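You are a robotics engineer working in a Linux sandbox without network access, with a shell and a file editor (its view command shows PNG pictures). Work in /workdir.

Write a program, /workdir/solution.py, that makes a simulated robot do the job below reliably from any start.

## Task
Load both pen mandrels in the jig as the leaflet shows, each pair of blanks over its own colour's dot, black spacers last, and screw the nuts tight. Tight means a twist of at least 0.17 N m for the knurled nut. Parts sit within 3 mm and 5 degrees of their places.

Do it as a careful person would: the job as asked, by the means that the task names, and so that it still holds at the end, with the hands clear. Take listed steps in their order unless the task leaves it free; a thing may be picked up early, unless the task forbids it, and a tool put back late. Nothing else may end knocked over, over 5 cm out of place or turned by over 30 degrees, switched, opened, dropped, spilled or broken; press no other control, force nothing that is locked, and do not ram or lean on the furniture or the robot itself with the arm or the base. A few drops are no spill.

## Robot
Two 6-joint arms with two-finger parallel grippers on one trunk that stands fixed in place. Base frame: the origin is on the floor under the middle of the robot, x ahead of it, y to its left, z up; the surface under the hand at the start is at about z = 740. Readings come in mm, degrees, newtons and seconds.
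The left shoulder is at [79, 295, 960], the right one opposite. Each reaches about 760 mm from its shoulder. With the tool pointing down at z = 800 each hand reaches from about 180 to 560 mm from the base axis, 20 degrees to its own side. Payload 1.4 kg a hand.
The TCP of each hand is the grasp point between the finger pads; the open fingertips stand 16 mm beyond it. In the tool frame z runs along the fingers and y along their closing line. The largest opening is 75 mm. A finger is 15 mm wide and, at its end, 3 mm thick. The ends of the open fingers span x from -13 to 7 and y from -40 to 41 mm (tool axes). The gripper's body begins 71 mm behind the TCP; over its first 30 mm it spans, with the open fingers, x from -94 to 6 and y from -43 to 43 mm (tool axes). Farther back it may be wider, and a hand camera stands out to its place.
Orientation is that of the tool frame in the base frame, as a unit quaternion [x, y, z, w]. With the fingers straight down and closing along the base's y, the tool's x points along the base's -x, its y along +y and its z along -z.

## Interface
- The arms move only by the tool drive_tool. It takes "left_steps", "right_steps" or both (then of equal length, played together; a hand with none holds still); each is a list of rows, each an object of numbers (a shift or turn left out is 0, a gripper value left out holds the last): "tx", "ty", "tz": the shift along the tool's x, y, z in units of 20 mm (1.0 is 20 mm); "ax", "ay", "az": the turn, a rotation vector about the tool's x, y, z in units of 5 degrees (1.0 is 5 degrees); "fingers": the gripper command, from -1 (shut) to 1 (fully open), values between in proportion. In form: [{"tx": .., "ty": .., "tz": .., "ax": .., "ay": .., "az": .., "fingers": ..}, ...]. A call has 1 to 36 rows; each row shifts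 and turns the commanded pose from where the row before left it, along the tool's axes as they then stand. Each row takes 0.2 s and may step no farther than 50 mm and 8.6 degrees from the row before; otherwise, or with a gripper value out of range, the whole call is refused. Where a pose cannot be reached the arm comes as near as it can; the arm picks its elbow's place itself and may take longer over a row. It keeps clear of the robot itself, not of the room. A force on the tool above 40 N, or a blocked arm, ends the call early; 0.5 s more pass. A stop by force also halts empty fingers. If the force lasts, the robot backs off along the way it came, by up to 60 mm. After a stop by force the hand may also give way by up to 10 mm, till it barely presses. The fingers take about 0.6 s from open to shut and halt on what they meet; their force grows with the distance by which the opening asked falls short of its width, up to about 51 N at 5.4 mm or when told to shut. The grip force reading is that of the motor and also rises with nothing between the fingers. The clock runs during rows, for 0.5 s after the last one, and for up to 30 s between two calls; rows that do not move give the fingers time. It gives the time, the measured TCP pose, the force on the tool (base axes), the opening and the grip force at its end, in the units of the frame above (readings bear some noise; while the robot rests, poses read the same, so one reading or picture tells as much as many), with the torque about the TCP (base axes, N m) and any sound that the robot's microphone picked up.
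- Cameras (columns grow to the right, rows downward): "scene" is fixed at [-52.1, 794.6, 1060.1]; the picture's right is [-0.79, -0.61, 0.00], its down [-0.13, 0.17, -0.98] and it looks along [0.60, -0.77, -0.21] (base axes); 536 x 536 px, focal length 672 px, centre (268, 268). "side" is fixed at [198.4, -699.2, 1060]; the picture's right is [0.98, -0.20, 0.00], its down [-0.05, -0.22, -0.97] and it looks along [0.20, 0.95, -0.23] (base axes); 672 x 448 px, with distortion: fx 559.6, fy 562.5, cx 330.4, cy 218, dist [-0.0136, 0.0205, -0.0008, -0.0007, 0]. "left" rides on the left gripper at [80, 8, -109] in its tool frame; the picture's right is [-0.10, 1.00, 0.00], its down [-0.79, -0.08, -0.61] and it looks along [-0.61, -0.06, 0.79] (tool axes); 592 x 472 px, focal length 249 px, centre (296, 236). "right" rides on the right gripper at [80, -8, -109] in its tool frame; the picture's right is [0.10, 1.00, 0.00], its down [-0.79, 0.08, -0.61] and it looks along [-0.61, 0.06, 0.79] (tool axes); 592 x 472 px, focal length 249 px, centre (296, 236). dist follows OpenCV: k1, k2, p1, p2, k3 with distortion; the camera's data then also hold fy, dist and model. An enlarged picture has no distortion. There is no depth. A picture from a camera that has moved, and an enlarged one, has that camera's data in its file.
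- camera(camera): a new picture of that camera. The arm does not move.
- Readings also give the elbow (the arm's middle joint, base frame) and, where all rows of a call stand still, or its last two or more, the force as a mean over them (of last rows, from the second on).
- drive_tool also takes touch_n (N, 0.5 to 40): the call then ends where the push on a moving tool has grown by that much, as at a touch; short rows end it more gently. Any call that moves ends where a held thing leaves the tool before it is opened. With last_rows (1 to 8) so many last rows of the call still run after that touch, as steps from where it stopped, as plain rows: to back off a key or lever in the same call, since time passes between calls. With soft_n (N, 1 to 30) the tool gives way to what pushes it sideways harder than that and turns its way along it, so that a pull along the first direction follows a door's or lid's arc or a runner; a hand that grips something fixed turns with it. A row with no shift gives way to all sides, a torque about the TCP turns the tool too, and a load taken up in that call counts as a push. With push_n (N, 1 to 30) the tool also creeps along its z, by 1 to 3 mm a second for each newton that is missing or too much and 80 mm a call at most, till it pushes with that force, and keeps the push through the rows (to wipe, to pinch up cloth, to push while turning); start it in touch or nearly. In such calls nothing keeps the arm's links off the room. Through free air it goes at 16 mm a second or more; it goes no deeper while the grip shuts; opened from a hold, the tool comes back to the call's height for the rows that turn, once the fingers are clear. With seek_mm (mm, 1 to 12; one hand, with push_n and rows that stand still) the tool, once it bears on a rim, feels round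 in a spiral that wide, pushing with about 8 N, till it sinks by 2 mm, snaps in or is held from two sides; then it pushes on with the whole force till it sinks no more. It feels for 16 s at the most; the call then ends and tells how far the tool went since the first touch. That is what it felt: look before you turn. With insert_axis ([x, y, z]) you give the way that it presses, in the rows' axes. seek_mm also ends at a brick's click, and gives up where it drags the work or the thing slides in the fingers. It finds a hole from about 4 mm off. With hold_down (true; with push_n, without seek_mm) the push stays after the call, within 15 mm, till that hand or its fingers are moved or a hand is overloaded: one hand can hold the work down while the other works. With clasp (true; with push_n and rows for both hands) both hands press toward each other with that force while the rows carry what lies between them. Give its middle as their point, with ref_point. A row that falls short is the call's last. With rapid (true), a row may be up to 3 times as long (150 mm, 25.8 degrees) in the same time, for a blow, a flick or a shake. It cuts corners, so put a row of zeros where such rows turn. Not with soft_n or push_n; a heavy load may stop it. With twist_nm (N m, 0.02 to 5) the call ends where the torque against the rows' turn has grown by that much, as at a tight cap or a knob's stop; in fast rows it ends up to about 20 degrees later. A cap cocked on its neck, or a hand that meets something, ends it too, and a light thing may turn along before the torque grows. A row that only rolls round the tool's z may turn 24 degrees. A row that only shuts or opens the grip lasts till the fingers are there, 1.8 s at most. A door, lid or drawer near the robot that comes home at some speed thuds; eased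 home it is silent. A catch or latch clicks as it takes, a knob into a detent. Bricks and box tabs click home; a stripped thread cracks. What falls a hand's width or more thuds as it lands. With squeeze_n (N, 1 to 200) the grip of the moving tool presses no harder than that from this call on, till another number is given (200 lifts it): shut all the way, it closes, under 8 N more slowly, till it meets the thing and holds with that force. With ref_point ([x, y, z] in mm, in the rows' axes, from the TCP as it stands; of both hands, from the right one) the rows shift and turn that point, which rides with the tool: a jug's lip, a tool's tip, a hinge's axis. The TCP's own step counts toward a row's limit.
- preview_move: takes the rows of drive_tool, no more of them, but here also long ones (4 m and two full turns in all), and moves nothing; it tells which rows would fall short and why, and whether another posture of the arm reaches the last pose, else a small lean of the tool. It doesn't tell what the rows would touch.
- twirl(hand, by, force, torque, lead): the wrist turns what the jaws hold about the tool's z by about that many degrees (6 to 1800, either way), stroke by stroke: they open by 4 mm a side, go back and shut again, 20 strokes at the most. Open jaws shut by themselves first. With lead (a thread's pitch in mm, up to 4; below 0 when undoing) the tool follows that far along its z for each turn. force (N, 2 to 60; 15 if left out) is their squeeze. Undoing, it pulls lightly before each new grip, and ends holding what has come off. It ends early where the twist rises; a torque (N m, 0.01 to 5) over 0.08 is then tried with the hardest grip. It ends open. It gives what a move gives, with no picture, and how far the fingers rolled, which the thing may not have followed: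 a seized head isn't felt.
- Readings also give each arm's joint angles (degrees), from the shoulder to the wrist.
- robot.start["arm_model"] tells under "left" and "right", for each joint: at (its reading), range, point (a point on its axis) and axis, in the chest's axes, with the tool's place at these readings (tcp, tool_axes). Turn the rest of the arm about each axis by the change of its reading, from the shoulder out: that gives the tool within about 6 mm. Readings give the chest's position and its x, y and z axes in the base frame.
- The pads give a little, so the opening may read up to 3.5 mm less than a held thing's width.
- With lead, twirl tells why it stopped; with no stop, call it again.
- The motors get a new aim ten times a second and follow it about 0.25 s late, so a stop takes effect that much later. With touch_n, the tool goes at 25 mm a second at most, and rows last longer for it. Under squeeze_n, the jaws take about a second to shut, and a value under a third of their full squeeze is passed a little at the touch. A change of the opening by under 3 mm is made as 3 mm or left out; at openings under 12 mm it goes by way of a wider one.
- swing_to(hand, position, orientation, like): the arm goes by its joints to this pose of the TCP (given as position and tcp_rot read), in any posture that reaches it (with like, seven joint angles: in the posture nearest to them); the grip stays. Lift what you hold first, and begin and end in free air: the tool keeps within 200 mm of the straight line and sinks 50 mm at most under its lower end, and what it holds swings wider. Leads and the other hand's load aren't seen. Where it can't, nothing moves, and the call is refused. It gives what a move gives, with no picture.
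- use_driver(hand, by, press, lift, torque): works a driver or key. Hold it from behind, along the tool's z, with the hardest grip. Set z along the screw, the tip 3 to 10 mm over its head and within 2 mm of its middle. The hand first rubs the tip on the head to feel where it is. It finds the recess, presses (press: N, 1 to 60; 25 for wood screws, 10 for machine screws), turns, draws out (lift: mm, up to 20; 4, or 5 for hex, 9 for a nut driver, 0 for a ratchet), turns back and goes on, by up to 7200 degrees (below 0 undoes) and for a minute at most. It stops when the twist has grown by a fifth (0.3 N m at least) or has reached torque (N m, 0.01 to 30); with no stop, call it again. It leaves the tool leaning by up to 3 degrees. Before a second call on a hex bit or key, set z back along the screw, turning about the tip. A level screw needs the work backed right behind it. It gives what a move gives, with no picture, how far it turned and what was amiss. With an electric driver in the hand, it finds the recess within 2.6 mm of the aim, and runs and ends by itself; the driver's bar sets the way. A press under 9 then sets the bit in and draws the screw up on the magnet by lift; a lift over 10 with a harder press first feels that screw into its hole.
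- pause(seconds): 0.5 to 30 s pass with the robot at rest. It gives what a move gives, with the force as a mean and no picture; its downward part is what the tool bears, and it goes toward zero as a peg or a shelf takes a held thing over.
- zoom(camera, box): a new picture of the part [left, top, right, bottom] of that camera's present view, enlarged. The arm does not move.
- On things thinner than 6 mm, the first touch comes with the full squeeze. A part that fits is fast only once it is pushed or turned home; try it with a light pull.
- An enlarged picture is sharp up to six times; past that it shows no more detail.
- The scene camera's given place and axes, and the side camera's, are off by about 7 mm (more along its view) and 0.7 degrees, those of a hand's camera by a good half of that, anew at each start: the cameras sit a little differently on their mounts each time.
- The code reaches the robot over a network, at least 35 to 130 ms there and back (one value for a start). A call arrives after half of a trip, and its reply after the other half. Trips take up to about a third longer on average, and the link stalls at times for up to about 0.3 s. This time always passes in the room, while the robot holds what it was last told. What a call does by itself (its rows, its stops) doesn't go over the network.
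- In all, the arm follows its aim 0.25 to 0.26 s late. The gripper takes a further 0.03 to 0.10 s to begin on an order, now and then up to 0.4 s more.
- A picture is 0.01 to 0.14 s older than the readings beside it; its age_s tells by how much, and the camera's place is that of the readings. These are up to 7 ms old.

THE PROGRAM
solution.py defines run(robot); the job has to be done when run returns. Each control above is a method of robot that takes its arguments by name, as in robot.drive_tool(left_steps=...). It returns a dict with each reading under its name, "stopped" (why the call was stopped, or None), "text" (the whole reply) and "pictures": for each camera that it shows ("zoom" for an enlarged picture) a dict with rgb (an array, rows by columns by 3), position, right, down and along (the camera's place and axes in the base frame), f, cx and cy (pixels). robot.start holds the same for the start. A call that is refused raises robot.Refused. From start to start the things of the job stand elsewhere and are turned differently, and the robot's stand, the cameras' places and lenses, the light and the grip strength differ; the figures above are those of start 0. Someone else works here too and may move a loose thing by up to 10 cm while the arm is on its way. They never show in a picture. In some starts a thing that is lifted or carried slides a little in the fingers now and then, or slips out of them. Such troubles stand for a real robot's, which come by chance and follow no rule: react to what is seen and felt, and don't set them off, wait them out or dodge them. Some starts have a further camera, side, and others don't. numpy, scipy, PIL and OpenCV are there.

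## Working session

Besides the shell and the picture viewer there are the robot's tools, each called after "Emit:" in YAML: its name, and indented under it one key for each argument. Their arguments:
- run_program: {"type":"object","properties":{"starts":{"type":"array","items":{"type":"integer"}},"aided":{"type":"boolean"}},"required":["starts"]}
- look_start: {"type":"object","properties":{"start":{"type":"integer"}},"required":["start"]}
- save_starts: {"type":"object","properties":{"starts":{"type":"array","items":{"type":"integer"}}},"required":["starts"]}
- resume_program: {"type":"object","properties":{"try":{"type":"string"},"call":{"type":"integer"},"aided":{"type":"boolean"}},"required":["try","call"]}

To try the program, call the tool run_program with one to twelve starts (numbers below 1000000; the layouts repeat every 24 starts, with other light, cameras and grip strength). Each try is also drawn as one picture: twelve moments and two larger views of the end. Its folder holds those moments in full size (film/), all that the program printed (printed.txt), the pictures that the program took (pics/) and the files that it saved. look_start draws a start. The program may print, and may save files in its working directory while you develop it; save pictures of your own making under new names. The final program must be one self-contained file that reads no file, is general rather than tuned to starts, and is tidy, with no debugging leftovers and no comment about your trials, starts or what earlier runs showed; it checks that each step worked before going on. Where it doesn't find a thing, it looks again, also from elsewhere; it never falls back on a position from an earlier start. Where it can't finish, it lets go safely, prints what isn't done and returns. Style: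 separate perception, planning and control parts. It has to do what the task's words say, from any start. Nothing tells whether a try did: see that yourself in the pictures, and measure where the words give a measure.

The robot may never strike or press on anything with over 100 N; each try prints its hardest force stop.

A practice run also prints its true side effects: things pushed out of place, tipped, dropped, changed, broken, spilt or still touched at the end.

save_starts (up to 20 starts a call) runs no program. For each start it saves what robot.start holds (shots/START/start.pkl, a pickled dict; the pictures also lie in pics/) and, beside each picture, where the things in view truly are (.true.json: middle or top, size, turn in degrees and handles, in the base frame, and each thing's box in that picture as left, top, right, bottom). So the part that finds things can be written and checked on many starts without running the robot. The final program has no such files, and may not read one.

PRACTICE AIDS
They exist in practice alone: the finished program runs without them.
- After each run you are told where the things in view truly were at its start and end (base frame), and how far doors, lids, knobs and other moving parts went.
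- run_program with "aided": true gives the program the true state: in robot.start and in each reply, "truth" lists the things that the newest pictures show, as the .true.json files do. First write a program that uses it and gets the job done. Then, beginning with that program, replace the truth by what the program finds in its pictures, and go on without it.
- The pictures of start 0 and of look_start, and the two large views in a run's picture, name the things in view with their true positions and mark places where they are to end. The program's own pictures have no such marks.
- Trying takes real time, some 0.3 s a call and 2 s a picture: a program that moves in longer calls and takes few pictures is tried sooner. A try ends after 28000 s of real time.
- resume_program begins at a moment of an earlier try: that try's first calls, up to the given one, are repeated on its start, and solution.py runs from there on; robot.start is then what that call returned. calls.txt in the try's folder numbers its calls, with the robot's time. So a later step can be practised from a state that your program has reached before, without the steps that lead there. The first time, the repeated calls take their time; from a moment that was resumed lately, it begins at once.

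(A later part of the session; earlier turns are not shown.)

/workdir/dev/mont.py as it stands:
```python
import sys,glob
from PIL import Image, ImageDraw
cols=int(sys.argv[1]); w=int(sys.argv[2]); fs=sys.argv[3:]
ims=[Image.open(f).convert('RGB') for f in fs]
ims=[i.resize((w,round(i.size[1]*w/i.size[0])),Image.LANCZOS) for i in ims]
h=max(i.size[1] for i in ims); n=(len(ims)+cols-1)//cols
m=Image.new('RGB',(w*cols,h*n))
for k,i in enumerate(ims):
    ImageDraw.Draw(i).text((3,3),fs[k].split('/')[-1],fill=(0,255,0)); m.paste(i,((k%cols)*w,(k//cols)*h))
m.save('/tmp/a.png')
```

```bash
cd /workdir && cat dev/det.sh; echo; for s in 1 2; do echo "== $s"; dev/det.sh 038_start$s | cut -c1-170; done; ls runs/038_start1
```

```text
#!/bin/bash
grep -v '^ *\(File\|~\|\^\|raise\|<run\|self\.\|fix =\|found =\|return\|arm\.\|$\)' /workdir/runs/$1/detail.txt | sed 's/  */ /g; s/ lean 0.0 askew 0.0//; s/\[ /[/g; s/ \]/]/g' | cut -c1-150

== 1
 > purple [591. 10.] r tilt 45 lean 0 askew 0 az 0.0 90.0 cost 10.9 [330. 0.] call 73 see 0 t 169
 pick [0.27 0.77 3.99]
 load [-0.3 -0.2 -1.7] [-0.3 0.2 0.] 0.91
 load [0. -0.1 0.] [-0.1 0. -0.] 0.91
 > mandrel [487. 248.] l tilt 62 az 160.0 340.0 cost 5.1 purple call 101 see 7 t 228
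 load [-0.5 -0.3 1.9] [0.1 0.5 -0.] 0.83
 load [0.2 -0.1 0.] [-0.1 -0.2 -0.] 0.80
Trying again: the mandrel has slid through the fingers.
 !1 deliver raise_mandrel look_at_load find_held_mandrel call 124 see 19 gap [3.6, 30.6]
Setback: the mandrel has slid through the fingers.
 INJECT mandrel [473. 173. 1020.] call 129
 !2 recover set_mandrel_aside stand_on_table travel follow glide glide drive call 132 see 23 gap [0.0, 30.6]
Setback: the held thing left (on purpose).
 review 4 [('mandrel', array([480., -225., 871.]), np.False_, 0, 0.59)] []
 > mandrel [480. -225.] r tilt 62 az 20.0 20.0 cost 5.1 yellow call 164 see 91 t 320
 !3 take3 take take take come_from_the_side look call 171 see 92 gap [11.9, 30.6]
Setback: the mandrel is not seen where it should be.
 review 4 [('mandrel', array([452., -676., 871.]), np.False_, 0, 0.45)] []
 > mandrel [452. -676.] r tilt 62 az 330.0 30.0 cost 5.2 yellow call 205 see 164 t 386
 !4 take3 take take take come_from_the_side look call 210 see 165 gap [11.9, 29.9]
Setback: the mandrel is not seen where it should be.
 review 4 [('mandrel', array([434., -350., 871.]), np.False_, 0, 0.5)] []
 > mandrel [558. 250.] l tilt 62 az 170.0 350.0 cost 5.2 purple call 237 see 205 t 443
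 load [-0.1 0.2 2.5] [0.2 0. 0.1] 0.79
 load [-0.2 -0.1 -0.] [-0. 0.1 -0.2] 0.80
 load [0.1 -0. -0.] [-0. 0. -0.] 0.75
 INJECT mandrel [476. 148. 928.] call 260
 !5 deliver insert_mandrel find_socket carry travel glide glide drive call 263 see 210 gap [0.0, 41.8]
Setback: the held thing left (on purpose).
 review 2 [('mandrel', array([445., 197., 751.]), np.True_, 79, np.float64(0.76))] []
 > mandrel [434. -350.] r tilt 62 az 340.0 40.0 cost 5.3 yellow call 282 see 250 t 511
 !6 take3 take take take come_from_the_side look call 289 see 251 gap [11.9, 29.9]
Setback: the mandrel is not seen where it should be.
 review 4 [('mandrel', array([213., 244., 871.]), np.False_, 0, 0.48)] []
 > mandrel [213. 244.] r tilt 62 az 90.0 30.0 cost 5.5 yellow call 321 see 315 t 578
 !7 take3 take take take come_from_the_side look call 325 see 316 gap [11.9, 30.2]
Setback: the mandrel is not seen where it should be.
 review 4 [('mandrel', array([440., 106., 751.]), np.True_, 160, np.float64(0.84))] []
 !8 call 360 see 384 gap [11.9, 42.1]
The job is not done: no hand can get at the next part.
The purple side still lacks: mandrel, steel, blank, brass, blank, steel, spacer, nut.
The yellow side still lacks: mandrel, steel, blank, brass, blank, steel, spacer, nut.
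calls 365 setbacks 8 t 666 real 382 [0, 0] [False, False]
== 2
 > mandrel [421. 252.] l tilt 62 az 190.0 310.0 cost 5.4 yellow call 72 see 0 t 169
 load [0.1 -0.3 0.7] [-0.2 0.3 -0.] 0.82
 load [0.4 0.1 -0.1] [0.1 0. -0.] 0.74
 load [0.3 -0.1 -0.1] [0. 0. -0.] 0.78
 load [0.3 0. -0.] [-0. -0.2 -0.] 0.75
 load [-0.1 0. -0.] [0. 0.1 -0.] 0.75
 load [-0.2 0.2 -0.1] [0.2 0.1 -0.1] 0.82
 load [-0. 0. 0.] [-0.1 0. -0.] 0.78
 load [0. 0.1 0.] [0. -0.1 -0.] 0.77
 INJECT mandrel [408. 27. 929.] call 100
 load [-1.9 1.5 -24.1] [0.1 0.7 -0.1] 0.75
Trying again: the mandrel has slid in the fingers.
 load [-0.4 0.5 0.2] [-0.1 -0. -0.] 0.75
 load [-0.2 0.7 0.1] [0.3 0. -0.] 0.79
 load [-0.2 0.4 0.1] [0. 0. -0.1] 0.79
 load [0.4 -0.4 0.1] [-0.2 -0.2 -0.] 0.78
 load [0.1 -0.1 -0.] [-0.1 -0.1 -0.] 0.80
 load [0. -0. -0.] [-0. -0. 0.] 0.79
 load [-0. 0.2 0.] [-0. -0.1 -0.] 0.79
 load [-0. 0.1 0.] [0. 0. -0.] 0.79
 load [0. -0. 0.] [-0. -0. -0.] 0.80
 load [0.2 0. -0.] [0. -0.1 -0.1] 0.78
 stand [2.1 -0.3 -0.8]
 > mandrel [488. 249.] l tilt 62 az 190.0 310.0 cost 5.3 purple call 141 see 28 t 249
 load [-0.1 -0.2 1.] [0. 0.2 -0.1] 0.75
 load [-1.3 0.2 -0.3] [0.5 2.9 -0.] 0.75
 load [-0.3 0.1 -0.2] [0.7 1.4 -0.1] 0.78
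 load [1.6 -1.7 0.1] [-2.6 -2.4 0.] 0.73
 load [-0.1 0.1 0.1] [-0.5 -0.4 0.1] 0.76
 INJECT mandrel [390. 118. 929.] call 166
Trying again: the mandrel has slid through the fingers.
 !1 deliver raise_mandrel look_at_load find_held_mandrel call 173 see 44 gap [4.6, 75.0]
Setback: the mandrel has slid through the fingers.
 lower 0.0 0.5 [406.9 142.8 942.5]
 lower 8.0 16.1 [410.3 140.3 941.9]
 > mandrel [410. 140.] r tilt 62 az 280.0 40.0 cost 5.5 purple call 185 see 48 t 308
 !2 take3 take take take come_from_the_side look call 193 see 49 gap [37.4, 30.1]
Setback: the mandrel is not seen where it should be.
 review 4 [('mandrel', array([371., 120., 871.]), np.False_, 0, 0.68)] []
 > mandrel [371. 120.] r tilt 62 az 40.0 40.0 cost 5.1 purple call 223 see 93 t 384
 !3 take3 take take take come_from_the_side look call 230 see 94 gap [37.4, 30.1]
Setback: the mandrel is not seen where it should be.
 review 4 [('mandrel', array([418., 141., 871.]), np.False_, 0, 0.55)] []
 > mandrel [418. 141.] l tilt 62 az 330.0 330.0 cost 5.1 purple call 268 see 174 t 459
 !4 take3 take take take come_from_the_side look call 273 see 175 gap [28.4, 42.0]
Setback: the mandrel is not seen where it should be.
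 review 4 [('mandrel', array([391., 150., 871.]), np.False_, 0, 0.98)] []
 > mandrel [391. 150.] l tilt 62 az 10.0 310.0 cost 6.2 purple call 308 see 255 t 531
 load [1. -0.3 0.9] [-0.5 -1.7 -0.] 0.62
 load [-0.7 0.8 -0.3] [1.4 1. -0.1] 0.66
 load [0. -0.1 -0.] [-0.1 0. -0.1] 0.69
 load [0. -0.1 -0.] [-0.1 -0.1 -0.] 0.66
 load [-0.1 0. 0.] [0. 0.1 -0.1] 0.70
 load [0. -0.1 -0.] [-0. -0.1 -0.] 0.68
 load [0. 0.1 -0.] [0.1 0. -0.1] 0.62
 load [0.3 -0.3 0.3] [-1. -0.8 -0.] 0.62
 load [-10.1 11.9 0.5] [6. 5.1 -0.] 0.82
 load [-1.9 0.8 0.6] [0.5 1. -0.] 0.87
 load [-0.9 1.4 0.4] [1. 0.6 -0.] 0.89
 load [-0.9 0.6 0.1] [0.2 0.3 -0.1] 0.84
 load [-0.8 1.8 0.] [1.5 0.6 -0.] 0.88
 load [2.8 2.1 1.1] [1.8 -1.2 -0.] 0.82
 load [-0.1 -1.2 0.1] [-0.6 0.1 -0.1] 0.82
 load [1. -1. 0.3] [-0.5 -0.5 -0.1] 0.83
 load [0.4 -0.9 0.] [-0.5 -0.2 -0.] 0.82
 stand [4.7 -5.1 8.6]
Trying again: the mandrel is not in its socket.
 load [-0.7 -2.1 0.3] [-1.1 0.9 -0.1] 0.72
 load [1.2 -1.4 -0.2] [-1.4 -1.3 -0.1] 0.70
 load [-0.2 0.1 -0.1] [0.1 0.3 -0.] 0.71
 load [0.2 -0.2 0.1] [-0.1 -0.1 -0.] 0.69
 load [0.3 0. 0.] [0.3 -0.1 -0.] 0.74
 load [-0.1 -0.1 -0.] [0.2 0.2 -0.1] 0.76
 load [0.4 -0.4 -0.1] [-0.5 -0.5 -0.1] 0.76
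 load [-0.5 0.4 -0.1] [0.4 0.5 -0.] 0.75
 load [0.1 -0.1 0.2] [0. -0. -0.] 0.70
 load [-0. -0.1 -0.3] [-0.3 -0.3 -0.1] 0.67
 load [0.1 0.2 0.7] [0.9 0.6 -0.] 0.70
 load [-0.3 0. -0.4] [0.1 0.3 -0.] 0.68
 load [-0.8 0.6 -0.4] [0.2 0.2 -0.1] 0.70
 load [0. 0.4 0.6] [0.3 0. -0.1] 0.69
 load [-0.3 -0.2 -0.8] [-1. -0.6 -0.1] 0.71
 load [-0.7 1. 0.4] [0.4 0.3 -0.1] 0.72
 load [-1. 0.9 -0.2] [0.3 0.4 -0.1] 0.74
 load [-0.3 0.5 0.4] [-0.1 -0.1 -0.] 0.72
 load [-1. 0.9 0.] [0.3 0.5 -0.1] 0.73
Trying again: the mandrel does not enter its hole.
 load [0. 0.3 0.1] [-0.1 -0.3 -0.] 0.74
 load [0.1 0. 0.1] [-0.3 -0.3 -0.1] 0.80
 load [-0.1 0.2 -0.1] [0. -0. -0.1] 0.81
 load [0.5 -0.4 0.2] [-0.4 -0.5 -0.1] 0.78
 load [-0.6 0.5 -0.1] [0.7 0.7 -0.] 0.77
 load [0. -0.4 0.] [-0.5 -0.2 -0.] 0.77
 load [-0.8 0.9 -0.2] [0.7 0.6 -0.] 0.75
 load [-0.2 0.2 0.1] [0.1 0.1 -0.1] 0.74
 load [-0.5 0.4 -0.1] [0.3 0.3 -0.] 0.73
 load [-0.3 0.4 -0.] [0.2 0.2 -0.] 0.73
 load [-3.3 2.2 -1.] [2.1 2.7 -0.] 0.82
 load [-1.6 2.2 -0.] [2.1 1.5 -0.1] 0.81
 load [-0.9 0.9 -0.] [0.5 0.5 -0.] 0.79
 load [-0.6 0.6 -0.1] [0.1 0.2 -0.1] 0.81
 load [-0.5 0.7 0.3] [0.2 0.2 -0.] 0.85
 load [-0.8 0.6 -0.] [0.2 0.3 -0.] 0.85
 load [-0.3 1.1 0.3] [0.6 0.1 -0.] 0.82
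Trying again: the left arm can't go straight to its goal.
 load [-0.4 0.3 -0.4] [-0.1 -0. -0.1] 0.80
 load [-0.4 0.4 -0.] [0.1 0.1 0.1] 0.79
 load [-0.2 0.1 0.] [-0.2 -0.2 -0.] 0.72
 load [0.4 -0.1 0.] [-0.5 -0.6 -0.] 0.74
 !5 deliver insert_mandrel find_socket look call 535 see 333 gap [5.5, 42.0]
Setback: the socket is not seen where it should be.
 load [0.1 0.1 0.2] [0.4 0.2 0.] 0.80
 lower 0.0 0.9 [530.8 18.1 843.7]
 lower 8.0 16.2 [534.2 17.2 843.1]
 > mandrel [530. 20.] l tilt 57 az 40.0 340.0 cost 6.1 purple call 547 see 334 t 851
 load [-0.3 0.2 0.9] [0.5 0.6 -0.] 0.77
 load [0.1 -0.1 -0.1] [0. 0.1 -0.] 0.74
 load [0.2 -0.2 -0.] [-0.2 -0.3 -0.1] 0.73
 load [0. -0.1 0.] [0. 0.2 -0.1] 0.75
 load [-0.1 -0.1 -0.1] [-0. 0.1 -0.1] 0.75
 load [-0. 0.1 -0.] [0.1 0.1 -0.1] 0.77
 load [-0.2 0.1 0.] [-0. 0.1 -0.] 0.79
 load [-0. -0.1 0.] [-0.1 0. -0.] 0.76
 load [0.1 -0.1 0.] [-0. -0. -0.] 0.77
 load [0. 0.2 -0.1] [0.2 0. 0.] 0.74
 load [0.1 0. 0.] [0. -0. -0.] 0.79
 load [-0. -0.1 -0.] [-0.1 -0. -0.1] 0.75
 load [-0.1 0. -0.] [0. 0. 0.] 0.75
 load [-1.8 0.7 -0.2] [0.5 1.5 -0.] 0.68
 load [0.1 0. 0.1] [0.1 -0.2 -0.1] 0.72
 stand [2. -1.6 -0.7]
 > steel [296. 51.] l tilt 45 az 310.0 310.0 cost 5.3 yellow call 597 see 354 t 907
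 pick [-0.39 1.49 -1.96]
 load [0.1 -0.2 0.] [-0. 0.1 0.] 0.71
 INJECT steel [379. -4. 964.] call 613
 !6 deliver thread_part engage carry travel follow glide glide drive call 615 see 358 gap [0.0, 42.0]
Setback: the held thing left (on purpose).
 review 2 [('steel', array([360., -32., 746.]), np.True_, -83, np.float64(0.73))] []
 > steel [288. -236.] l tilt 45 az 290.0 310.0 cost 5.6 yellow call 645 see 401 t 968
 pick [0.13 2.04 -3.8]
 load [-0. -0. 0.3] [-0. 0.1 -0.] 0.70
 load [0.3 -0.4 -0.1] [-0.1 0.1 -0.] 0.75
 engage -0.4 [-0.18 -0.04 -6.46] [3.8 -0.2 -0.2 0.1 -0.1]
 apart 1.2
 lowered 108 of 166 [-0.9 0. -0.7]
 seated 0.63 [-0.61 -1.64 0.68] yaw 20
 > steel [505. -48.] r tilt 45 az 100.0 50.0 cost 5.9 purple call 698 see 413 t 1049
 pick [-1.21 -0.67 -2.6]
 load [0.7 -0.1 -1.6] [0.1 0.1 0.1] 0.65
 load [-0. 0. 0.] [0.2 0.1 0.] 0.73
 engage -0.4 [-0.41 0.75 -11.] [-0.5 0.2 0.2 -0.]
 apart 0.5
 lowered 108 of 166 [-0.5 -0.7 -0.6]
 seated 0.60 [-0.66 2.46 0.56] yaw 40
 > yellow [219. 219.] r tilt 48 az 90.0 0.0 cost 5.9 yellow call 739 see 424 t 1117
 pick [0.73 -0.1 0.54]
 load [0.4 0.3 -1.1] [-0.1 0.2 0.1] 0.96
 INJECT yellow [311. 153. 949.] call 759
 !7 deliver thread_part engage carry travel follow glide glide drive call 761 see 428 gap [27.5, 0.0]
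Setback: the held thing left (on purpose).
 review 24 [('steel', array([422., 50., 829.]), np.False_, -50, 0.73)] ['yellow']
 !8 review review call 853 see 440 gap [27.5, 12.1]
The job is not done: a thing is not found again (yellow).
The purple side still lacks: blank, brass, blank, steel, spacer, nut.
The yellow side still lacks: blank, brass, blank, steel, spacer, nut.
calls 857 setbacks 8 t 1359 real 659 [2, 2] [False, False]
calls.txt
detail.txt
end.png
film
film.png
job.pkl
log.pkl
pics
printed.txt
readings.txt
review2.pkl
review3.pkl
review4.pkl
review5.pkl
review6.pkl
review7.pkl
see_001.jpg
see_002.jpg
see_003.jpg
see_004.jpg
see_005.jpg
see_006.jpg
see_007.jpg
see_008.jpg
see_009.jpg
see_010.jpg
see_011.jpg
see_012.jpg
see_013.jpg
see_014.jpg
see_015.jpg
see_016.jpg
see_017.jpg
see_018.jpg
see_019.jpg
see_020.jpg
see_021.jpg
see_022.jpg
see_023.jpg
see_024.jpg
see_025.jpg
see_026.jpg
see_027.jpg
see_028.jpg
see_029.jpg
see_030.jpg
see_031.jpg
see_032.jpg
see_033.jpg
see_034.jpg
see_035.jpg
see_036.jpg
see_037.jpg
see_038.jpg
see_039.jpg
see_040.jpg
see_041.jpg
see_042.jpg
see_043.jpg
see_044.jpg
see_045.jpg
see_046.jpg
see_047.jpg
see_048.jpg
see_049.jpg
see_050.jpg
see_051.jpg
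see_052.jpg
see_053.jpg
see_054.jpg
see_055.jpg
see_056.jpg
see_057.jpg
see_058.jpg
see_059.jpg
see_060.jpg
see_061.jpg
see_062.jpg
see_063.jpg
see_064.jpg
see_065.jpg
see_066.jpg
see_067.jpg
see_068.jpg
see_069.jpg
see_070.jpg
see_071.jpg
see_072.jpg
see_073.jpg
see_074.jpg
see_075.jpg
see_076.jpg
see_077.jpg
see_078.jpg
see_079.jpg
see_080.jpg
see_081.jpg
see_082.jpg
see_083.jpg
see_084.jpg
see_085.jpg
see_086.jpg
see_087.jpg
see_088.jpg
see_089.jpg
see_090.jpg
see_091.jpg
see_092.jpg
see_093.jpg
see_094.jpg
see_095.jpg
see_096.jpg
see_097.jpg
see_098.jpg
see_099.jpg
see_100.jpg
see_101.jpg
see_102.jpg
see_103.jpg
see_104.jpg
see_105.jpg
see_106.jpg
see_107.jpg
see_108.jpg
see_109.jpg
see_110.jpg
see_111.jpg
see_112.jpg
see_113.jpg
see_114.jpg
see_115.jpg
see_116.jpg
see_117.jpg
see_118.jpg
see_119.jpg
see_120.jpg
see_121.jpg
see_122.jpg
see_123.jpg
see_124.jpg
see_125.jpg
see_126.jpg
see_127.jpg
see_128.jpg
see_129.jpg
see_130.jpg
see_131.jpg
see_132.jpg
see_133.jpg
see_134.jpg
see_135.jpg
see_136.jpg
see_137.jpg
see_138.jpg
see_139.jpg
see_140.jpg
see_141.jpg
see_142.jpg
see_143.jpg
see_144.jpg
see_145.jpg
see_146.jpg
see_147.jpg
see_148.jpg
see_149.jpg
see_150.jpg
see_151.jpg
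see_152.jpg
see_153.jpg
see_154.jpg
see_155.jpg
see_156.jpg
see_157.jpg
see_158.jpg
see_159.jpg
see_160.jpg
see_161.jpg
see_162.jpg
see_163.jpg
see_164.jpg
see_165.jpg
see_166.jpg
see_167.jpg
see_168.jpg
see_169.jpg
see_170.jpg
see_171.jpg
see_172.jpg
see_173.jpg
see_174.jpg
see_175.jpg
see_176.jpg
see_177.jpg
see_178.jpg
see_179.jpg
see_180.jpg
see_181.jpg
see_182.jpg
see_183.jpg
see_184.jpg
see_185.jpg
see_186.jpg
see_187.jpg
see_188.jpg
see_189.jpg
see_190.jpg
see_191.jpg
see_192.jpg
see_193.jpg
see_194.jpg
see_195.jpg
see_196.jpg
see_197.jpg
see_198.jpg
see_199.jpg
see_200.jpg
see_201.jpg
see_202.jpg
see_203.jpg
see_204.jpg
see_205.jpg
see_206.jpg
see_207.jpg
see_208.jpg
see_209.jpg
see_210.jpg
see_211.jpg
see_212.jpg
see_213.jpg
see_214.jpg
see_215.jpg
see_216.jpg
see_217.jpg
see_218.jpg
see_219.jpg
see_220.jpg
see_221.jpg
see_222.jpg
see_223.jpg
see_224.jpg
see_225.jpg
see_226.jpg
see_227.jpg
see_228.jpg
see_229.jpg
see_230.jpg
see_231.jpg
see_232.jpg
see_233.jpg
see_234.jpg
see_235.jpg
see_236.jpg
see_237.jpg
see_238.jpg
see_239.jpg
see_240.jpg
see_241.jpg
see_242.jpg
see_243.jpg
see_244.jpg
see_245.jpg
see_246.jpg
see_247.jpg
see_248.jpg
see_249.jpg
see_250.jpg
see_251.jpg
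see_252.jpg
see_253.jpg
see_254.jpg
see_255.jpg
see_256.jpg
see_257.jpg
see_258.jpg
see_259.jpg
see_260.jpg
see_261.jpg
see_262.jpg
see_263.jpg
see_264.jpg
see_265.jpg
see_266.jpg
see_267.jpg
see_268.jpg
see_269.jpg
see_270.jpg
see_271.jpg
see_272.jpg
see_273.jpg
see_274.jpg
see_275.jpg
see_276.jpg
see_277.jpg
see_278.jpg
see_279.jpg
see_280.jpg
see_281.jpg
see_282.jpg
see_283.jpg
see_284.jpg
see_285.jpg
see_286.jpg
see_287.jpg
see_288.jpg
see_289.jpg
see_290.jpg
see_291.jpg
see_292.jpg
see_293.jpg
see_294.jpg
see_295.jpg
see_296.jpg
see_297.jpg
see_298.jpg
see_299.jpg
see_300.jpg
see_301.jpg
see_302.jpg
see_303.jpg
see_304.jpg
see_305.jpg
see_306.jpg
see_307.jpg
see_308.jpg
see_309.jpg
see_310.jpg
see_311.jpg
see_312.jpg
see_313.jpg
see_314.jpg
see_315.jpg
see_316.jpg
see_317.jpg
see_318.jpg
see_319.jpg
see_320.jpg
see_321.jpg
see_322.jpg
see_323.jpg
see_324.jpg
see_325.jpg
see_326.jpg
see_327.jpg
see_328.jpg
see_329.jpg
see_330.jpg
see_331.jpg
see_332.jpg
see_333.jpg
see_334.jpg
see_335.jpg
see_336.jpg
see_337.jpg
see_338.jpg
see_339.jpg
see_340.jpg
see_341.jpg
see_342.jpg
see_343.jpg
see_344.jpg
see_345.jpg
see_346.jpg
see_347.jpg
see_348.jpg
see_349.jpg
see_350.jpg
see_351.jpg
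see_352.jpg
see_353.jpg
see_354.jpg
see_355.jpg
see_356.jpg
see_357.jpg
see_358.jpg
see_359.jpg
see_360.jpg
see_361.jpg
see_362.jpg
see_363.jpg
see_364.jpg
see_365.jpg
see_366.jpg
see_367.jpg
see_368.jpg
see_369.jpg
see_370.jpg
see_371.jpg
see_372.jpg
see_373.jpg
see_374.jpg
see_375.jpg
see_376.jpg
see_377.jpg
see_378.jpg
see_379.jpg
see_380.jpg
see_381.jpg
see_382.jpg
see_383.jpg
see_384.jpg
sees.pkl
setback1.png
setback2.png
setback3.png
setback4.png
setback5.png
setback6.png
setback7.png
setback8.png
solution.py
```

```bash
cd /workdir && cat dev/x_full.py; cat dev/hooks.py
```

```text
VERBOSE[0]=0
_print=print
def print(*a,**k):
    with open('detail.txt','a') as f: _print(*a,file=f,**k)
    if str(a[0]).startswith(('calls','Traceback','The job','Both')) or 'Error' in str(a[0]): _print(*a,**k)
_take,_screw,_step,_review=Job.take,Worker.screw_down,Job.step,Survey.review
def take(s,T):
    r=T.arm.robot; print('  >',T.body.kind,T.body.at[:2].round(),T.arm.side[0],'tilt',T.grip.tilt,'lean',T.grip.lean,'askew',T.grip.askew,'az',T.taking,T.leaving,'cost %.1f'%T.cost,T.goal.at[:2] if isinstance(T.goal,Body) else T.goal.colour,'call',r.n,'see',SEEN[0],'t %.0f'%r.t); _take(s,T)
def screw_down(s,*a):
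    r=s.arm.robot; print('  > screw',s.arm.side[0],a[1].tilt,a[2],'call',r.n,'see',SEEN[0],'t %.0f'%r.t); _screw(s,*a)
SETB=[0]
def step(s):
    try: _step(s)
    except (Trouble,Hopeless):
        SETB[0]+=1; r=s.arms[0].robot; print('   !%d'%SETB[0],' '.join(f.name for f in traceback.extract_tb(__import__('sys').exc_info()[2])[2:]),'call',r.n,'see',SEEN[0],'gap',[a.gap for a in s.arms]); snap(r,'setback%d'%SETB[0]); raise
def review(s,*a):
    try: _review(s,*a)
    finally:
        print('   review',len(s.shots),[(b.kind,b.middle.round(),b.lying,round(b.yaw),round(b.score,2)) for b in s.world.bodies[-1:]],s.world.missing()); dump(s.shots,'review%d.pkl'%SETB[0])
Job.take,Worker.screw_down,Job.step,Survey.review=take,screw_down,step,review
_run=run
def run(robot):
    robot=Counter(robot); J=[]; init=Job.__init__; t=time.time()
    def keep(s,*a): J.append(s); init(s,*a)
    Job.__init__=keep
    try: _run(robot)
    except Exception: print(traceback.format_exc()[-900:])
    snap(robot,'end')
    dump(J[0],'job.pkl'); dump([l for l in LOG if l[0]!='see'],'log.pkl')
    for l in LOG:
        if l[0]=='see': l[4].rgb=np.ascontiguousarray(l[4].rgb)
    dump([l for l in LOG if l[0]=='see'],'sees.pkl')
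    print('calls',robot.n,'setbacks',SETB[0],'t %.0f'%robot.t,'real %.0f'%(time.time()-t),[len(s.bodies) for s in J[0].world.stacks],[s.tight for s in J[0].world.stacks])
import pickle, os, time, io, glob, traceback, json
from PIL import Image
np.set_printoptions(precision=2,suppress=True,linewidth=200)
class Counter:
    def __init__(s,robot): s.__dict__.update(robot=robot,n=0,start=robot.start,Refused=robot.Refused,t=robot.start['time_s'],truth=robot.start.get('truth'),last=robot.start)
    def __getattr__(s,k):
        f=getattr(s.robot,k)
        def g(*a,**kw):
            s.n+=1; r=f(*a,**kw); s.t=r.get('time_s',s.t)
            if 'left_position' in r:
                s.last=r; h='left' if 'left_steps' in kw or kw.get('hand')=='left' else 'right'; rows=kw.get(h+'_steps',())
                if k!='camera': open('readings.txt','a').write('%d %.1f %s %s n%d %s p%s F%s T%s gap %.1f g %.0f %s %s\n'%(s.n,s.t,k[:5],h[0],len(rows),{a:b for a,b in kw.items() if a in('rapid','twist_nm','squeeze_n','touch_n','soft_n','push_n')} or '',np.round(r[h+'_position'],1),np.round(r[h+'_wrist_force'],0),np.round(r[h+'_torque'],2),r[h+'_finger_gap'],r[h+'_gripper_force'],r.get('stopped') or '',{a:b for a,b in r.items() if not a.startswith(('left','right','chest')) and a not in('text','pictures','time_s','stopped','truth')} or ''))
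            if any('out of reach' in q for q in r) or 'short' in r.get('text',''): open('readings.txt','a').write('TEXT '+r['text'][:900].replace('\n',' | ')+'\n')
            if r.get('truth'): s.truth=r['truth']
            return r
        return g
NAMES=('Fix','Body','View','Shot','Chain','World','Arm','Survey','Job','Transfer','Grip','Stack','Worker','Lookout')
class P(pickle.Pickler):
    def persistent_id(s,o):
        if type(o).__name__=='Counter': return 'robot'
        if type(o).__name__=='function' and o.__name__ in globals(): return o.__name__
        if isinstance(o,type) and o.__name__ in NAMES : return o.__name__
    def reducer_override(s,o):
        if type(o).__name__ in NAMES and not isinstance(o,type):
            import copyreg
            d={k:v for k,v in o.__dict__.items() if k!='edges'}
            if 'rgb' in d: d['rgb']=cv2.imencode('.png',d['rgb'])[1].tobytes()
            return copyreg._reconstructor,(type(o),object,None),d
        return NotImplemented
def dump(o,name):
    with open(name,'wb') as f: P(f).dump(o)
def undump(name,robot=None):
    class U(pickle.Unpickler):
        def persistent_load(s,k): return robot if k=='robot' else globals()[k]
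    def setstate(s,d):
        s.__dict__.update(d)
        if isinstance(s.rgb,bytes): s.rgb=cv2.imdecode(np.frombuffer(s.rgb,np.uint8),-1)
    View.__setstate__=setstate
    return U(open(name,'rb')).load()
VERBOSE=[1]; LOG=[]; SEEN=[0]
def _wrap():
    global locate
    g,t,l=Arm.glide,Arm.tap,locate
    def glide(s,way,*a,**k):
        b=s.joints; g(s,way,*a,**k); LOG.append(('glide',s.side,b,np.array(way),s.aim,s.joints,s.chain.loads(s.joints),s.load.kind if s.load else None,s.bias(s.joints)))
    def tap(s,w):
        b=s.joints; st=s.stiction.copy(); t(s,w); LOG.append(('tap',s.side,b,w,st,s.joints,s.chain.loads(b),s.load.kind if s.load else None,s.bias(s.joints)))
    def loc(body,view,*a,**k):
        f=l(body,view,*a,**k)
        if os.getcwd().count('/runs/') or os.path.exists('pics'):
            img=view.rgb.copy()
            for u in view.project(contour(f,view.eye,3)[0]):
                if np.abs(u).max()<1e4: cv2.circle(img,tuple(np.round(u*8).astype(int)),6,(0,255,0),-1,cv2.LINE_AA,3)
            img=np.ascontiguousarray(img[::-1,::-1]); cv2.putText(img,'%s %.2f'%(f.kind,f.score),(5,460),0,.7,(255,0,0),2)
            if VERBOSE[0]: print('  see',SEEN[0]+1,f.kind,f.middle-body.middle,turn_of(f.axes@body.axes.T).round(1),'%.2f'%f.score)
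            SEEN[0]+=1; Image.fromarray(img).save('see_%03d.jpg'%SEEN[0],quality=88); v=copy(view); v.forget(); LOG.append(('see',SEEN[0],body,f,v,a,k))
        return f
    Arm.glide,Arm.tap,locate=glide,tap,loc
_wrap()
def snap(robot,name,cam='scene',box=None):
    p=(robot.zoom(camera=cam,box=box)['pictures']['zoom'] if box else robot.camera(camera=cam)['pictures'][cam]); Image.fromarray(np.asarray(p['rgb'])).save(name+'.png')
def resumed(robot,path):
    """state saved by an earlier try"""
    robot=Counter(robot); return robot,undump('/workdir/runs/'+path,robot)
def draw(view,pts,col=(0,255,0),img=None,k=1):
    img=cv2.resize(view.rgb,None,fx=k,fy=k,interpolation=cv2.INTER_CUBIC) if img is None else img
    for u in (view.project(pts)+.5)*k-.5:
        if np.abs(u).max()<1e4: cv2.circle(img,tuple(np.round(u*8).astype(int)),6,col,-1,cv2.LINE_AA,3)
    return img
```

```bash
cd /workdir/runs/038_start1 && sed -n '/^10[5-9] /,/^133 /p' readings.txt | cut -c1-170; python3 ../../dev/mont.py 4 380 see_008.jpg see_009.jpg see_010.jpg see_011.jpg see_012.jpg see_013.jpg setback1.png setback2.png
```

```text
105 240.9 drive l n2  p[ 200.5  546.7 1054.9] F[2. 1. 0.] T[ 0.02 -0.02 -0.04] gap 30.2 g 0  
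106 241.7 swing l n0  p[ 200.5  546.7 1054.9] F[1. 1. 1.] T[ 0.04 -0.04  0.  ] gap 30.2 g 0  
107 249.4 drive l n36  p[448.1 293.7 855.1] F[-0.  0.  2.] T[0.03 0.03 0.08] gap 30.2 g 0  
108 251.0 drive l n5  p[442.8 266.6 852.7] F[0. 1. 2.] T[-0.04  0.03  0.02] gap 30.2 g 0  
110 253.6 drive l n9  p[487.8 249.5 855.1] F[-2.  2.  1.] T[ 0.02 -0.05 -0.06] gap 30.2 g 0  
112 255.9 drive l n8  p[486.7 250.4 856. ] F[-0. -1. -0.] T[-0.03 -0.03  0.01] gap 30.2 g 0  
113 257.2 drive l n4 {'rapid': True} p[485.1 250.7 853.8] F[ 1. -0. -0.] T[-0.04 -0.01 -0.01] gap 30.2 g 0  
114 258.6 drive l n4 {'rapid': True} p[485.1 251.8 854. ] F[ 0. -0. -1.] T[-0.06 -0.01 -0.01] gap 30.2 g 0  
115 259.7 drive l n2 {'squeeze_n': 200} p[485.1 251.7 854. ] F[-0. -1.  0.] T[ 0.02  0.06 -0.03] gap 5.4 g 52  
116 262.5 drive l n11  p[483.8 250.7 923.9] F[-1. -0. -3.] T[ 0.06 -0.08 -0.03] gap 5.4 g 51  
118 263.4 swing l n0  p[483.8 250.6 924. ] F[-0. -0. -3.] T[ 0.01 -0.03 -0.01] gap 5.4 g 51  
119 265.2 drive l n6  p[475.9 216.4 922.1] F[ 3. -0. -2.] T[ 0.03  0.04 -0.05] gap 5.4 g 51  
121 266.9 drive l n5  p[473.9 177.7 937.5] F[ 3.  0. -0.] T[ 0.03 -0.03 -0.03] gap 3.6 g 52  
123 268.9 drive l n4  p[474.2 178.4 937.3] F[ 2. -0. -1.] T[ 0.04 -0.05 -0.05] gap 3.6 g 51  
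127 273.6 drive l n13  p[ 473.4  178.8 1017.4] F[ 0.  1. -3.] T[ 0.   -0.08 -0.06] gap 3.6 g 51  
128 274.8 swing l n0  p[ 473.4  178.8 1017.6] F[ 1. -0. -5.] T[-0.03 -0.04 -0.01] gap 3.6 g 51  
129 275.7 drive l n2  p[ 477.9  176.7 1017. ] F[-2.  2. -3.] T[-0.06 -0.04 -0.02] gap 3.6 g 51  
130 276.9 drive l n3  p[ 477.9  176.6 1016.9] F[-3.  0. -4.] T[ 0.   -0.13 -0.04] gap 3.6 g 51  
131 277.8 drive l n1  p[ 480.6  175.5 1023.5] F[-2.  1. -0.] T[ 0.04  0.02 -0.05] gap 10.4 g 0  
132 278.8 drive l n1  p[ 481.4  175.3 1024.1] F[-2.  1. -1.] T[ 0.02  0.02 -0.02] gap 0.0 g 35  
134 280.2 drive l n2  p[ 481.5  175.2 1024.3] F[-2.  2. -2.] T[0.03 0.01 0.02] gap 11.9 g 0  
135 282.5 drive l n9  p[ 480.5  177.1 1076.2] F[-0.  0. -2.] T[ 0.01 -0.02  0.02] gap 11.9 g 0  
136 288.2 drive l n25  p[ 361.8  260.  1045.7] F[-3. -1. -3.] T[ 0.06 -0.01  0.04] gap 11.9 g 0  
144 298.1 drive l n19  p[ 430.4  103.1 1036.1] F[-2.  1. -1.] T[0.   0.03 0.  ] gap 11.9 g 0  
152 309.1 drive l n23  p[ 304.9  293.7 1039.7] F[ 2. -1.  0.] T[-0.03  0.03  0.02] gap 11.9 g 0  
160 320.1 drive l n23  p[ 503.   205.2 1037.1] F[-4.  2. -3.] T[ 0.    0.02 -0.02] gap 11.9 g 0  
165 324.8 swing l n0  p[ 503.3  204.7 1037.4] F[-3.  1. -1.] T[ 0.06  0.04 -0.03] gap 11.9 g 0  
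166 330.5 drive l n26  p[ 204.1  549.4 1056.3] F[1. 2. 1.] T[ 0.01 -0.04  0.02] gap 11.9 g 0  
167 331.5 drive r n2  p[ 206.6 -557.6 1070.3] F[-0.  0.  0.] T[-0.03 -0.07  0.05] gap 30.6 g 0  
168 332.2 swing r n0  p[ 206.6 -557.6 1070.3] F[ 0.  0. -1.] T[-0.03 -0.01  0.02] gap 30.6 g 0  
169 340.0 drive r n36  p[ 450.9 -270.7  864.1] F[-0. -0.  1.] T[-0.05  0.02 -0.04] gap 30.6 g 0  
170 341.7 drive r n6  p[ 438.6 -236.8  859.7] F[ 0. -0.  2.] T[ 0.03  0.04 -0.02] gap 30.6 g 0  
173 343.3 drive r n2  p[ 438.8 -236.6  860.1] F[-0. -1.  2.] T[ 0.01  0.06 -0.07] gap 42.8 g 0  
174 345.7 drive r n9  p[ 440.8 -238.9  913.9] F[-1.  1. -1.] T[ 0.02 -0.04 -0.05] gap 42.8 g 0  
175 353.5 drive r n36  p[ 418.5 -296.4 1043.4] F[-3.  1. -3.] T[ 0.04 -0.05 -0.05] gap 42.8 g 0  
176 354.5 drive r n2  p[ 418.6 -296.5 1043.5] F[-3. -0. -2.] T[ 0.    0.   -0.03] gap 42.8 g 0  
184 365.8 drive r n22  p[ 286.8 -378.9 1041.3] F[1. 0. 1.] T[0.05 0.04 0.01] gap 42.8 g 0  
190 375.4 drive r n25  p[ 392.8 -235.2 1049.1] F[-2. -2. -3.] T[ 0.04  0.   -0.04] gap 42.8 g 0  
198 385.9 drive r n19  p[ 339.4  -51.6 1043. ] F[-3. -3. -3.] T[-0.04 -0.05  0.01] gap 42.8 g 0  
206 394.5 drive r n2  p[ 340.   -49.7 1043.4] F[-3. -2. -2.] T[-0.07  0.01  0.02] gap 29.9 g 0  
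207 395.3 swing r n0  p[ 339.9  -49.5 1043.5] F[ 0. -1. -0.] T[-0.06  0.    0.  ] gap 29.9 g 0  
208 403.1 drive r n36  p[ 465.2 -604.7  869. ] F[1. 1. 2.] T[ 0.09  0.02 -0.01] gap 29.9 g 0  
209 404.8 drive r n6  p[ 415.8 -655.3  863. ] F[1. 0. 2.] T[ 0.05  0.04 -0.03] gap 29.9 g 0  
212 406.4 drive r n2  p[ 415.7 -655.3  862.8] F[ 0. -1.  2.] T[ 0.05  0.07 -0.04] gap 41.8 g 0  
213 408.8 drive r n9  p[ 418.1 -653.4  916.1] F[-0.  1. -2.] T[ 0.02 -0.01  0.01] gap 41.8 g 0  
214 416.6 drive r n36  p[ 380.8 -538.4 1055.4] F[-4.  2. -3.] T[ 0.   -0.02  0.  ] gap 41.8 g 0  
215 417.8 drive r n3  p[ 380.5 -538.1 1055.2] F[-4.  1. -2.] T[-0.02 -0.07  0.06] gap 41.8 g 0  
218 424.0 drive r n26  p[ 292.5 -373.8 1038.7] F[ 2. -2.  2.] T[-0.01  0.06 -0.05] gap 41.8 g 0  
226 432.9 drive r n18  p[ 456.6 -405.5 1047.8] F[-3.  0. -1.] T[-0.01  0.03  0.03] gap 41.8 g 0  
230 442.2 drive r n36  p[ 274.3    3.7 1043.2] F[1. 2. 0.] T[ 0.02  0.01 -0.01] gap 41.8 g 0  
231 443.0 drive r n1  p[ 274.3    3.7 1043.2] F[1. 1. 0.] T[ 0.06 -0.03 -0.02] gap 41.8 g 0  
238 450.0 swing r n0  p[ 273.7    3.7 1043.1] F[1. 2. 1.] T[ 0.02  0.   -0.05] gap 41.8 g 0  
239 457.9 drive r n36  p[ 212.1 -554.7 1061.6] F[ 2. -1.  2.] T[0.01 0.   0.05] gap 41.8 g 0  
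240 459.1 drive r n3  p[ 209.3 -556.4 1061.5] F[ 1. -2.  2.] T[0.   0.01 0.06] gap 41.8 g 0  
241 460.2 drive l n2  p[ 199.2  546.6 1055.3] F[ 1.  0. -1.] T[-0.01 -0.03  0.04] gap 29.9 g 0  
242 460.9 swing l n0  p[ 199.2  546.6 1055.3] F[ 0. -0.  0.] T[ 0.03 -0.03  0.03] gap 29.9 g 0  
243 468.8 drive l n36  p[506.2 265.2 860.1] F[-1. -0.  1.] T[-0.01  0.06 -0.01] gap 29.9 g 0  
244 470.1 drive l n4  p[515.  263.3 855. ] F[-3.  1.  1.] T[-0.04  0.05 -0.05] gap 29.9 g 0  
246 472.5 drive l n8  p[556.5 251.6 855. ] F[-2.  1.  1.] T[ 0.02  0.   -0.01] gap 29.9 g 0  
248 474.0 drive l n4 {'rapid': True} p[551.7 251.8 852.1] F[ 0. -1. -1.] T[ 0.01 -0.02 -0.06] gap 29.9 g 0  
249 475.3 drive l n4 {'rapid': True} p[554.7 253.1 854.8] F[ 0.  0. -1.] T[-0.01  0.01 -0.02] gap 29.9 g 0  
250 476.7 drive l n4 {'rapid': True} p[554.2 251.4 854.5] F[ 0. -1. -0.] T[-0.04  0.03  0.  ] gap 29.9 g 0  
251 478.1 drive l n4 {'rapid': True} p[553.9 250.1 854.7] F[ 1. -1. -1.] T[-0.05  0.01  0.03] gap 29.9 g 0  
252 479.4 drive l n2 {'squeeze_n': 200} p[554.  250.5 854.8] F[-0.  0.  0.] T[-0.02 -0.04  0.01] gap 5.4 g 51  
253 482.2 drive l n11  p[554.3 250.1 924.2] F[-0.  1. -4.] T[ 0.02 -0.04  0.01] gap 5.4 g 51  
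255 483.1 swing l n0  p[554.3 250.1 924.4] F[ 1. -0. -4.] T[ 0.03 -0.03  0.08] gap 5.4 g 51  
256 484.9 drive l n6  p[533.3 216.8 923.1] F[ 2.  0. -3.] T[ 0.01 -0.01 -0.06] gap 5.4 g 51  
258 486.6 drive l n5  p[508.3 182.2 923.9] F[ 3.  0. -2.] T[ 0.01 -0.06 -0.03] gap 5.4 g 51  
260 487.9 drive l n3  p[480.5 152.  925.3] F[ 2. -0. -3.] T[-0.03 -0.06 -0.01] gap 5.4 g 51  
261 489.1 drive l n3  p[480.6 153.4 925.3] F[ 2. -1. -1.] T[-0.01 -0.02 -0.05] gap 5.4 g 51  
262 490.0 drive l n1  p[482.1 153.9 932.3] F[ 3. -0. -1.] T[ 0.06  0.01 -0.02] gap 12.6 g 0  
263 491.0 drive l n1  p[482.1 154.1 932.3] F[ 2.  0. -1.] T[ 0.01 -0.06 -0.06] gap 0.0 g 42  
265 492.4 drive l n2  p[482.3 154.  932.7] F[ 2. -1. -1.] T[ 0.02  0.06 -0.06] gap 11.9 g 0  
266 494.7 drive l n9  p[482.2 154.6 982.8] F[-0.  0. -1.] T[-0.04 -0.04  0.03] gap 11.9 g 0  
267 501.2 drive l n29  p[ 377.7  204.9 1037.9] F[-3.  1. -2.] T[-0.02 -0.04  0.05] gap 11.9 g 0  
275 511.2 drive l n16  p[ 386.1  228.3 1037.7] F[ 2. -1.  0.] T[-0.01  0.06  0.  ] gap 11.9 g 0  
283 518.8 swing l n0  p[ 386.   228.8 1037.7] F[ 1. -0.  0.] T[-0.01  0.04 -0.04] gap 11.9 g 0  
284 523.8 drive l n22  p[ 207.1  550.1 1055.9] F[1. 2. 2.] T[-0.02 -0.01  0.03] gap 11.9 g 0  
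285 525.1 drive r n2  p[ 206.2 -556.  1060.7] F[ 1. -1.  2.] T[0.02 0.02 0.  ] gap 29.9 g 0  
286 525.9 swing r n0  p[ 206.3 -556.  1060.7] F[ 0. -1.  1.] T[0.03 0.03 0.02] gap 29.9 g 0  
287 533.7 drive r n36  p[ 376.7 -369.3  876.7] F[ 2. -1.  1.] T[0.01 0.04 0.03] gap 29.9 g 0  
288 536.4 drive r n11  p[ 394.6 -330.8  863.6] F[-2. -1.  1.] T[0.03 0.03 0.  ] gap 29.9 g 0  
291 538.1 drive r n2  p[ 395.1 -331.   863.8] F[-2. -0.  2.] T[0.02 0.06 0.01] gap 41.8 g 0  
292 540.5 drive r n9  p[ 396.3 -333.2  917.7] F[ 1. -0. -2.] T[ 0.01 -0.07  0.02] gap 41.8 g 0  
293 548.3 drive r n36  p[ 318.5 -358.1 1039.1] F[-2.  1. -2.] T[-0.01 -0.04 -0.03] gap 41.8 g 0  
294 549.5 drive r n3  p[ 318.3 -358.  1039.2] F[-2.  1. -1.] T[-0.04  0.   -0.06] gap 41.8 g 0  
302 561.1 drive r n26  p[ 377.5 -203.9 1042.8] F[-1. -1. -1.] T[0.05 0.04 0.01] gap 41.8 g 0  
309 569.2 drive r n12  p[ 437.2 -343.  1038.7] F[-3.  1. -1.] T[0.   0.03 0.03] gap 41.8 g 0  
314 577.6 drive r n25  p[ 271.8 -110.3 1041.4] F[2. 1. 1.] T[ 0.02 -0.02 -0.03] gap 41.8 g 0  
322 586.5 drive r n2  p[ 270.9 -110.1 1041. ] F[2. 1. 0.] T[-0.02 -0.05 -0.02] gap 30.2 g 0  
323 587.2 swing r n0  p[ 270.8 -110.2 1041.1] F[1. 2. 2.] T[ 0.   -0.05 -0.03] gap 30.2 g 0  
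324 594.8 drive r n35  p[208.5 207.8 869.6] F[ 1. -0.  1.] T[ 0.    0.01 -0.03] gap 30.2 g 0  
327 596.4 drive r n2  p[208.5 207.7 869.1] F[ 0. -0.  2.] T[-0.05  0.04 -0.05] gap 42.1 g 0  
328 598.8 drive r n9  p[213.  206.2 920.6] F[-1.  1. -2.] T[ 0.05 -0.03 -0.03] gap 42.1 g 0  
329 599.5 swing r n0  p[213.  206.2 920.7] F[ 0.  1. -1.] T[ 0.    0.02 -0.05] gap 42.1 g 0  
330 607.3 drive r n36  p[ 321.3 -525.8 1038.7] F[-0.  0. -2.] T[-0.01 -0.07  0.05] gap 42.1 g 0  
331 609.5 drive r n8  p[ 209.8 -556.1 1060.6] F[ 1.  0. -2.] T[-0.01 -0.02  0.04] gap 42.1 g 0  
332 615.9 drive l n29  p[ 247.6   94.9 1041.5] F[-2.  2. -1.] T[-0.06  0.    0.  ] gap 11.9 g 0  
340 628.6 drive l n29  p[ 350.1  101.4 1056.2] F[-1.  2. -2.] T[ 0.02 -0.01  0.06] gap 11.9 g 0  
348 641.4 drive l n35  p[ 376.1  401.2 1031. ] F[-0. -2. -0.] T[0.03 0.01 0.  ] gap 11.9 g 0  
353 650.1 drive l n28  p[ 238.1  -19.4 1042.1] F[-1.  3. -2.] T[-0.08  0.02 -0.04] gap 11.9 g 0  
362 657.4 swing l n0  p[ 237.8  -19.6 1042.4] F[-2.  2. -2.] T[-0.03 -0.02 -0.01] gap 11.9 g 0  
363 665.2 drive l n36  p[ 203.7  548.7 1054.6] F[2. 2. 2.] T[-0.03  0.    0.04] gap 11.9 g 0  
364 665.9 drive l n1  p[ 203.7  548.7 1054.5] F[2. 2. 1.] T[-0.01  0.03  0.03] gap 11.9 g 0  
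```

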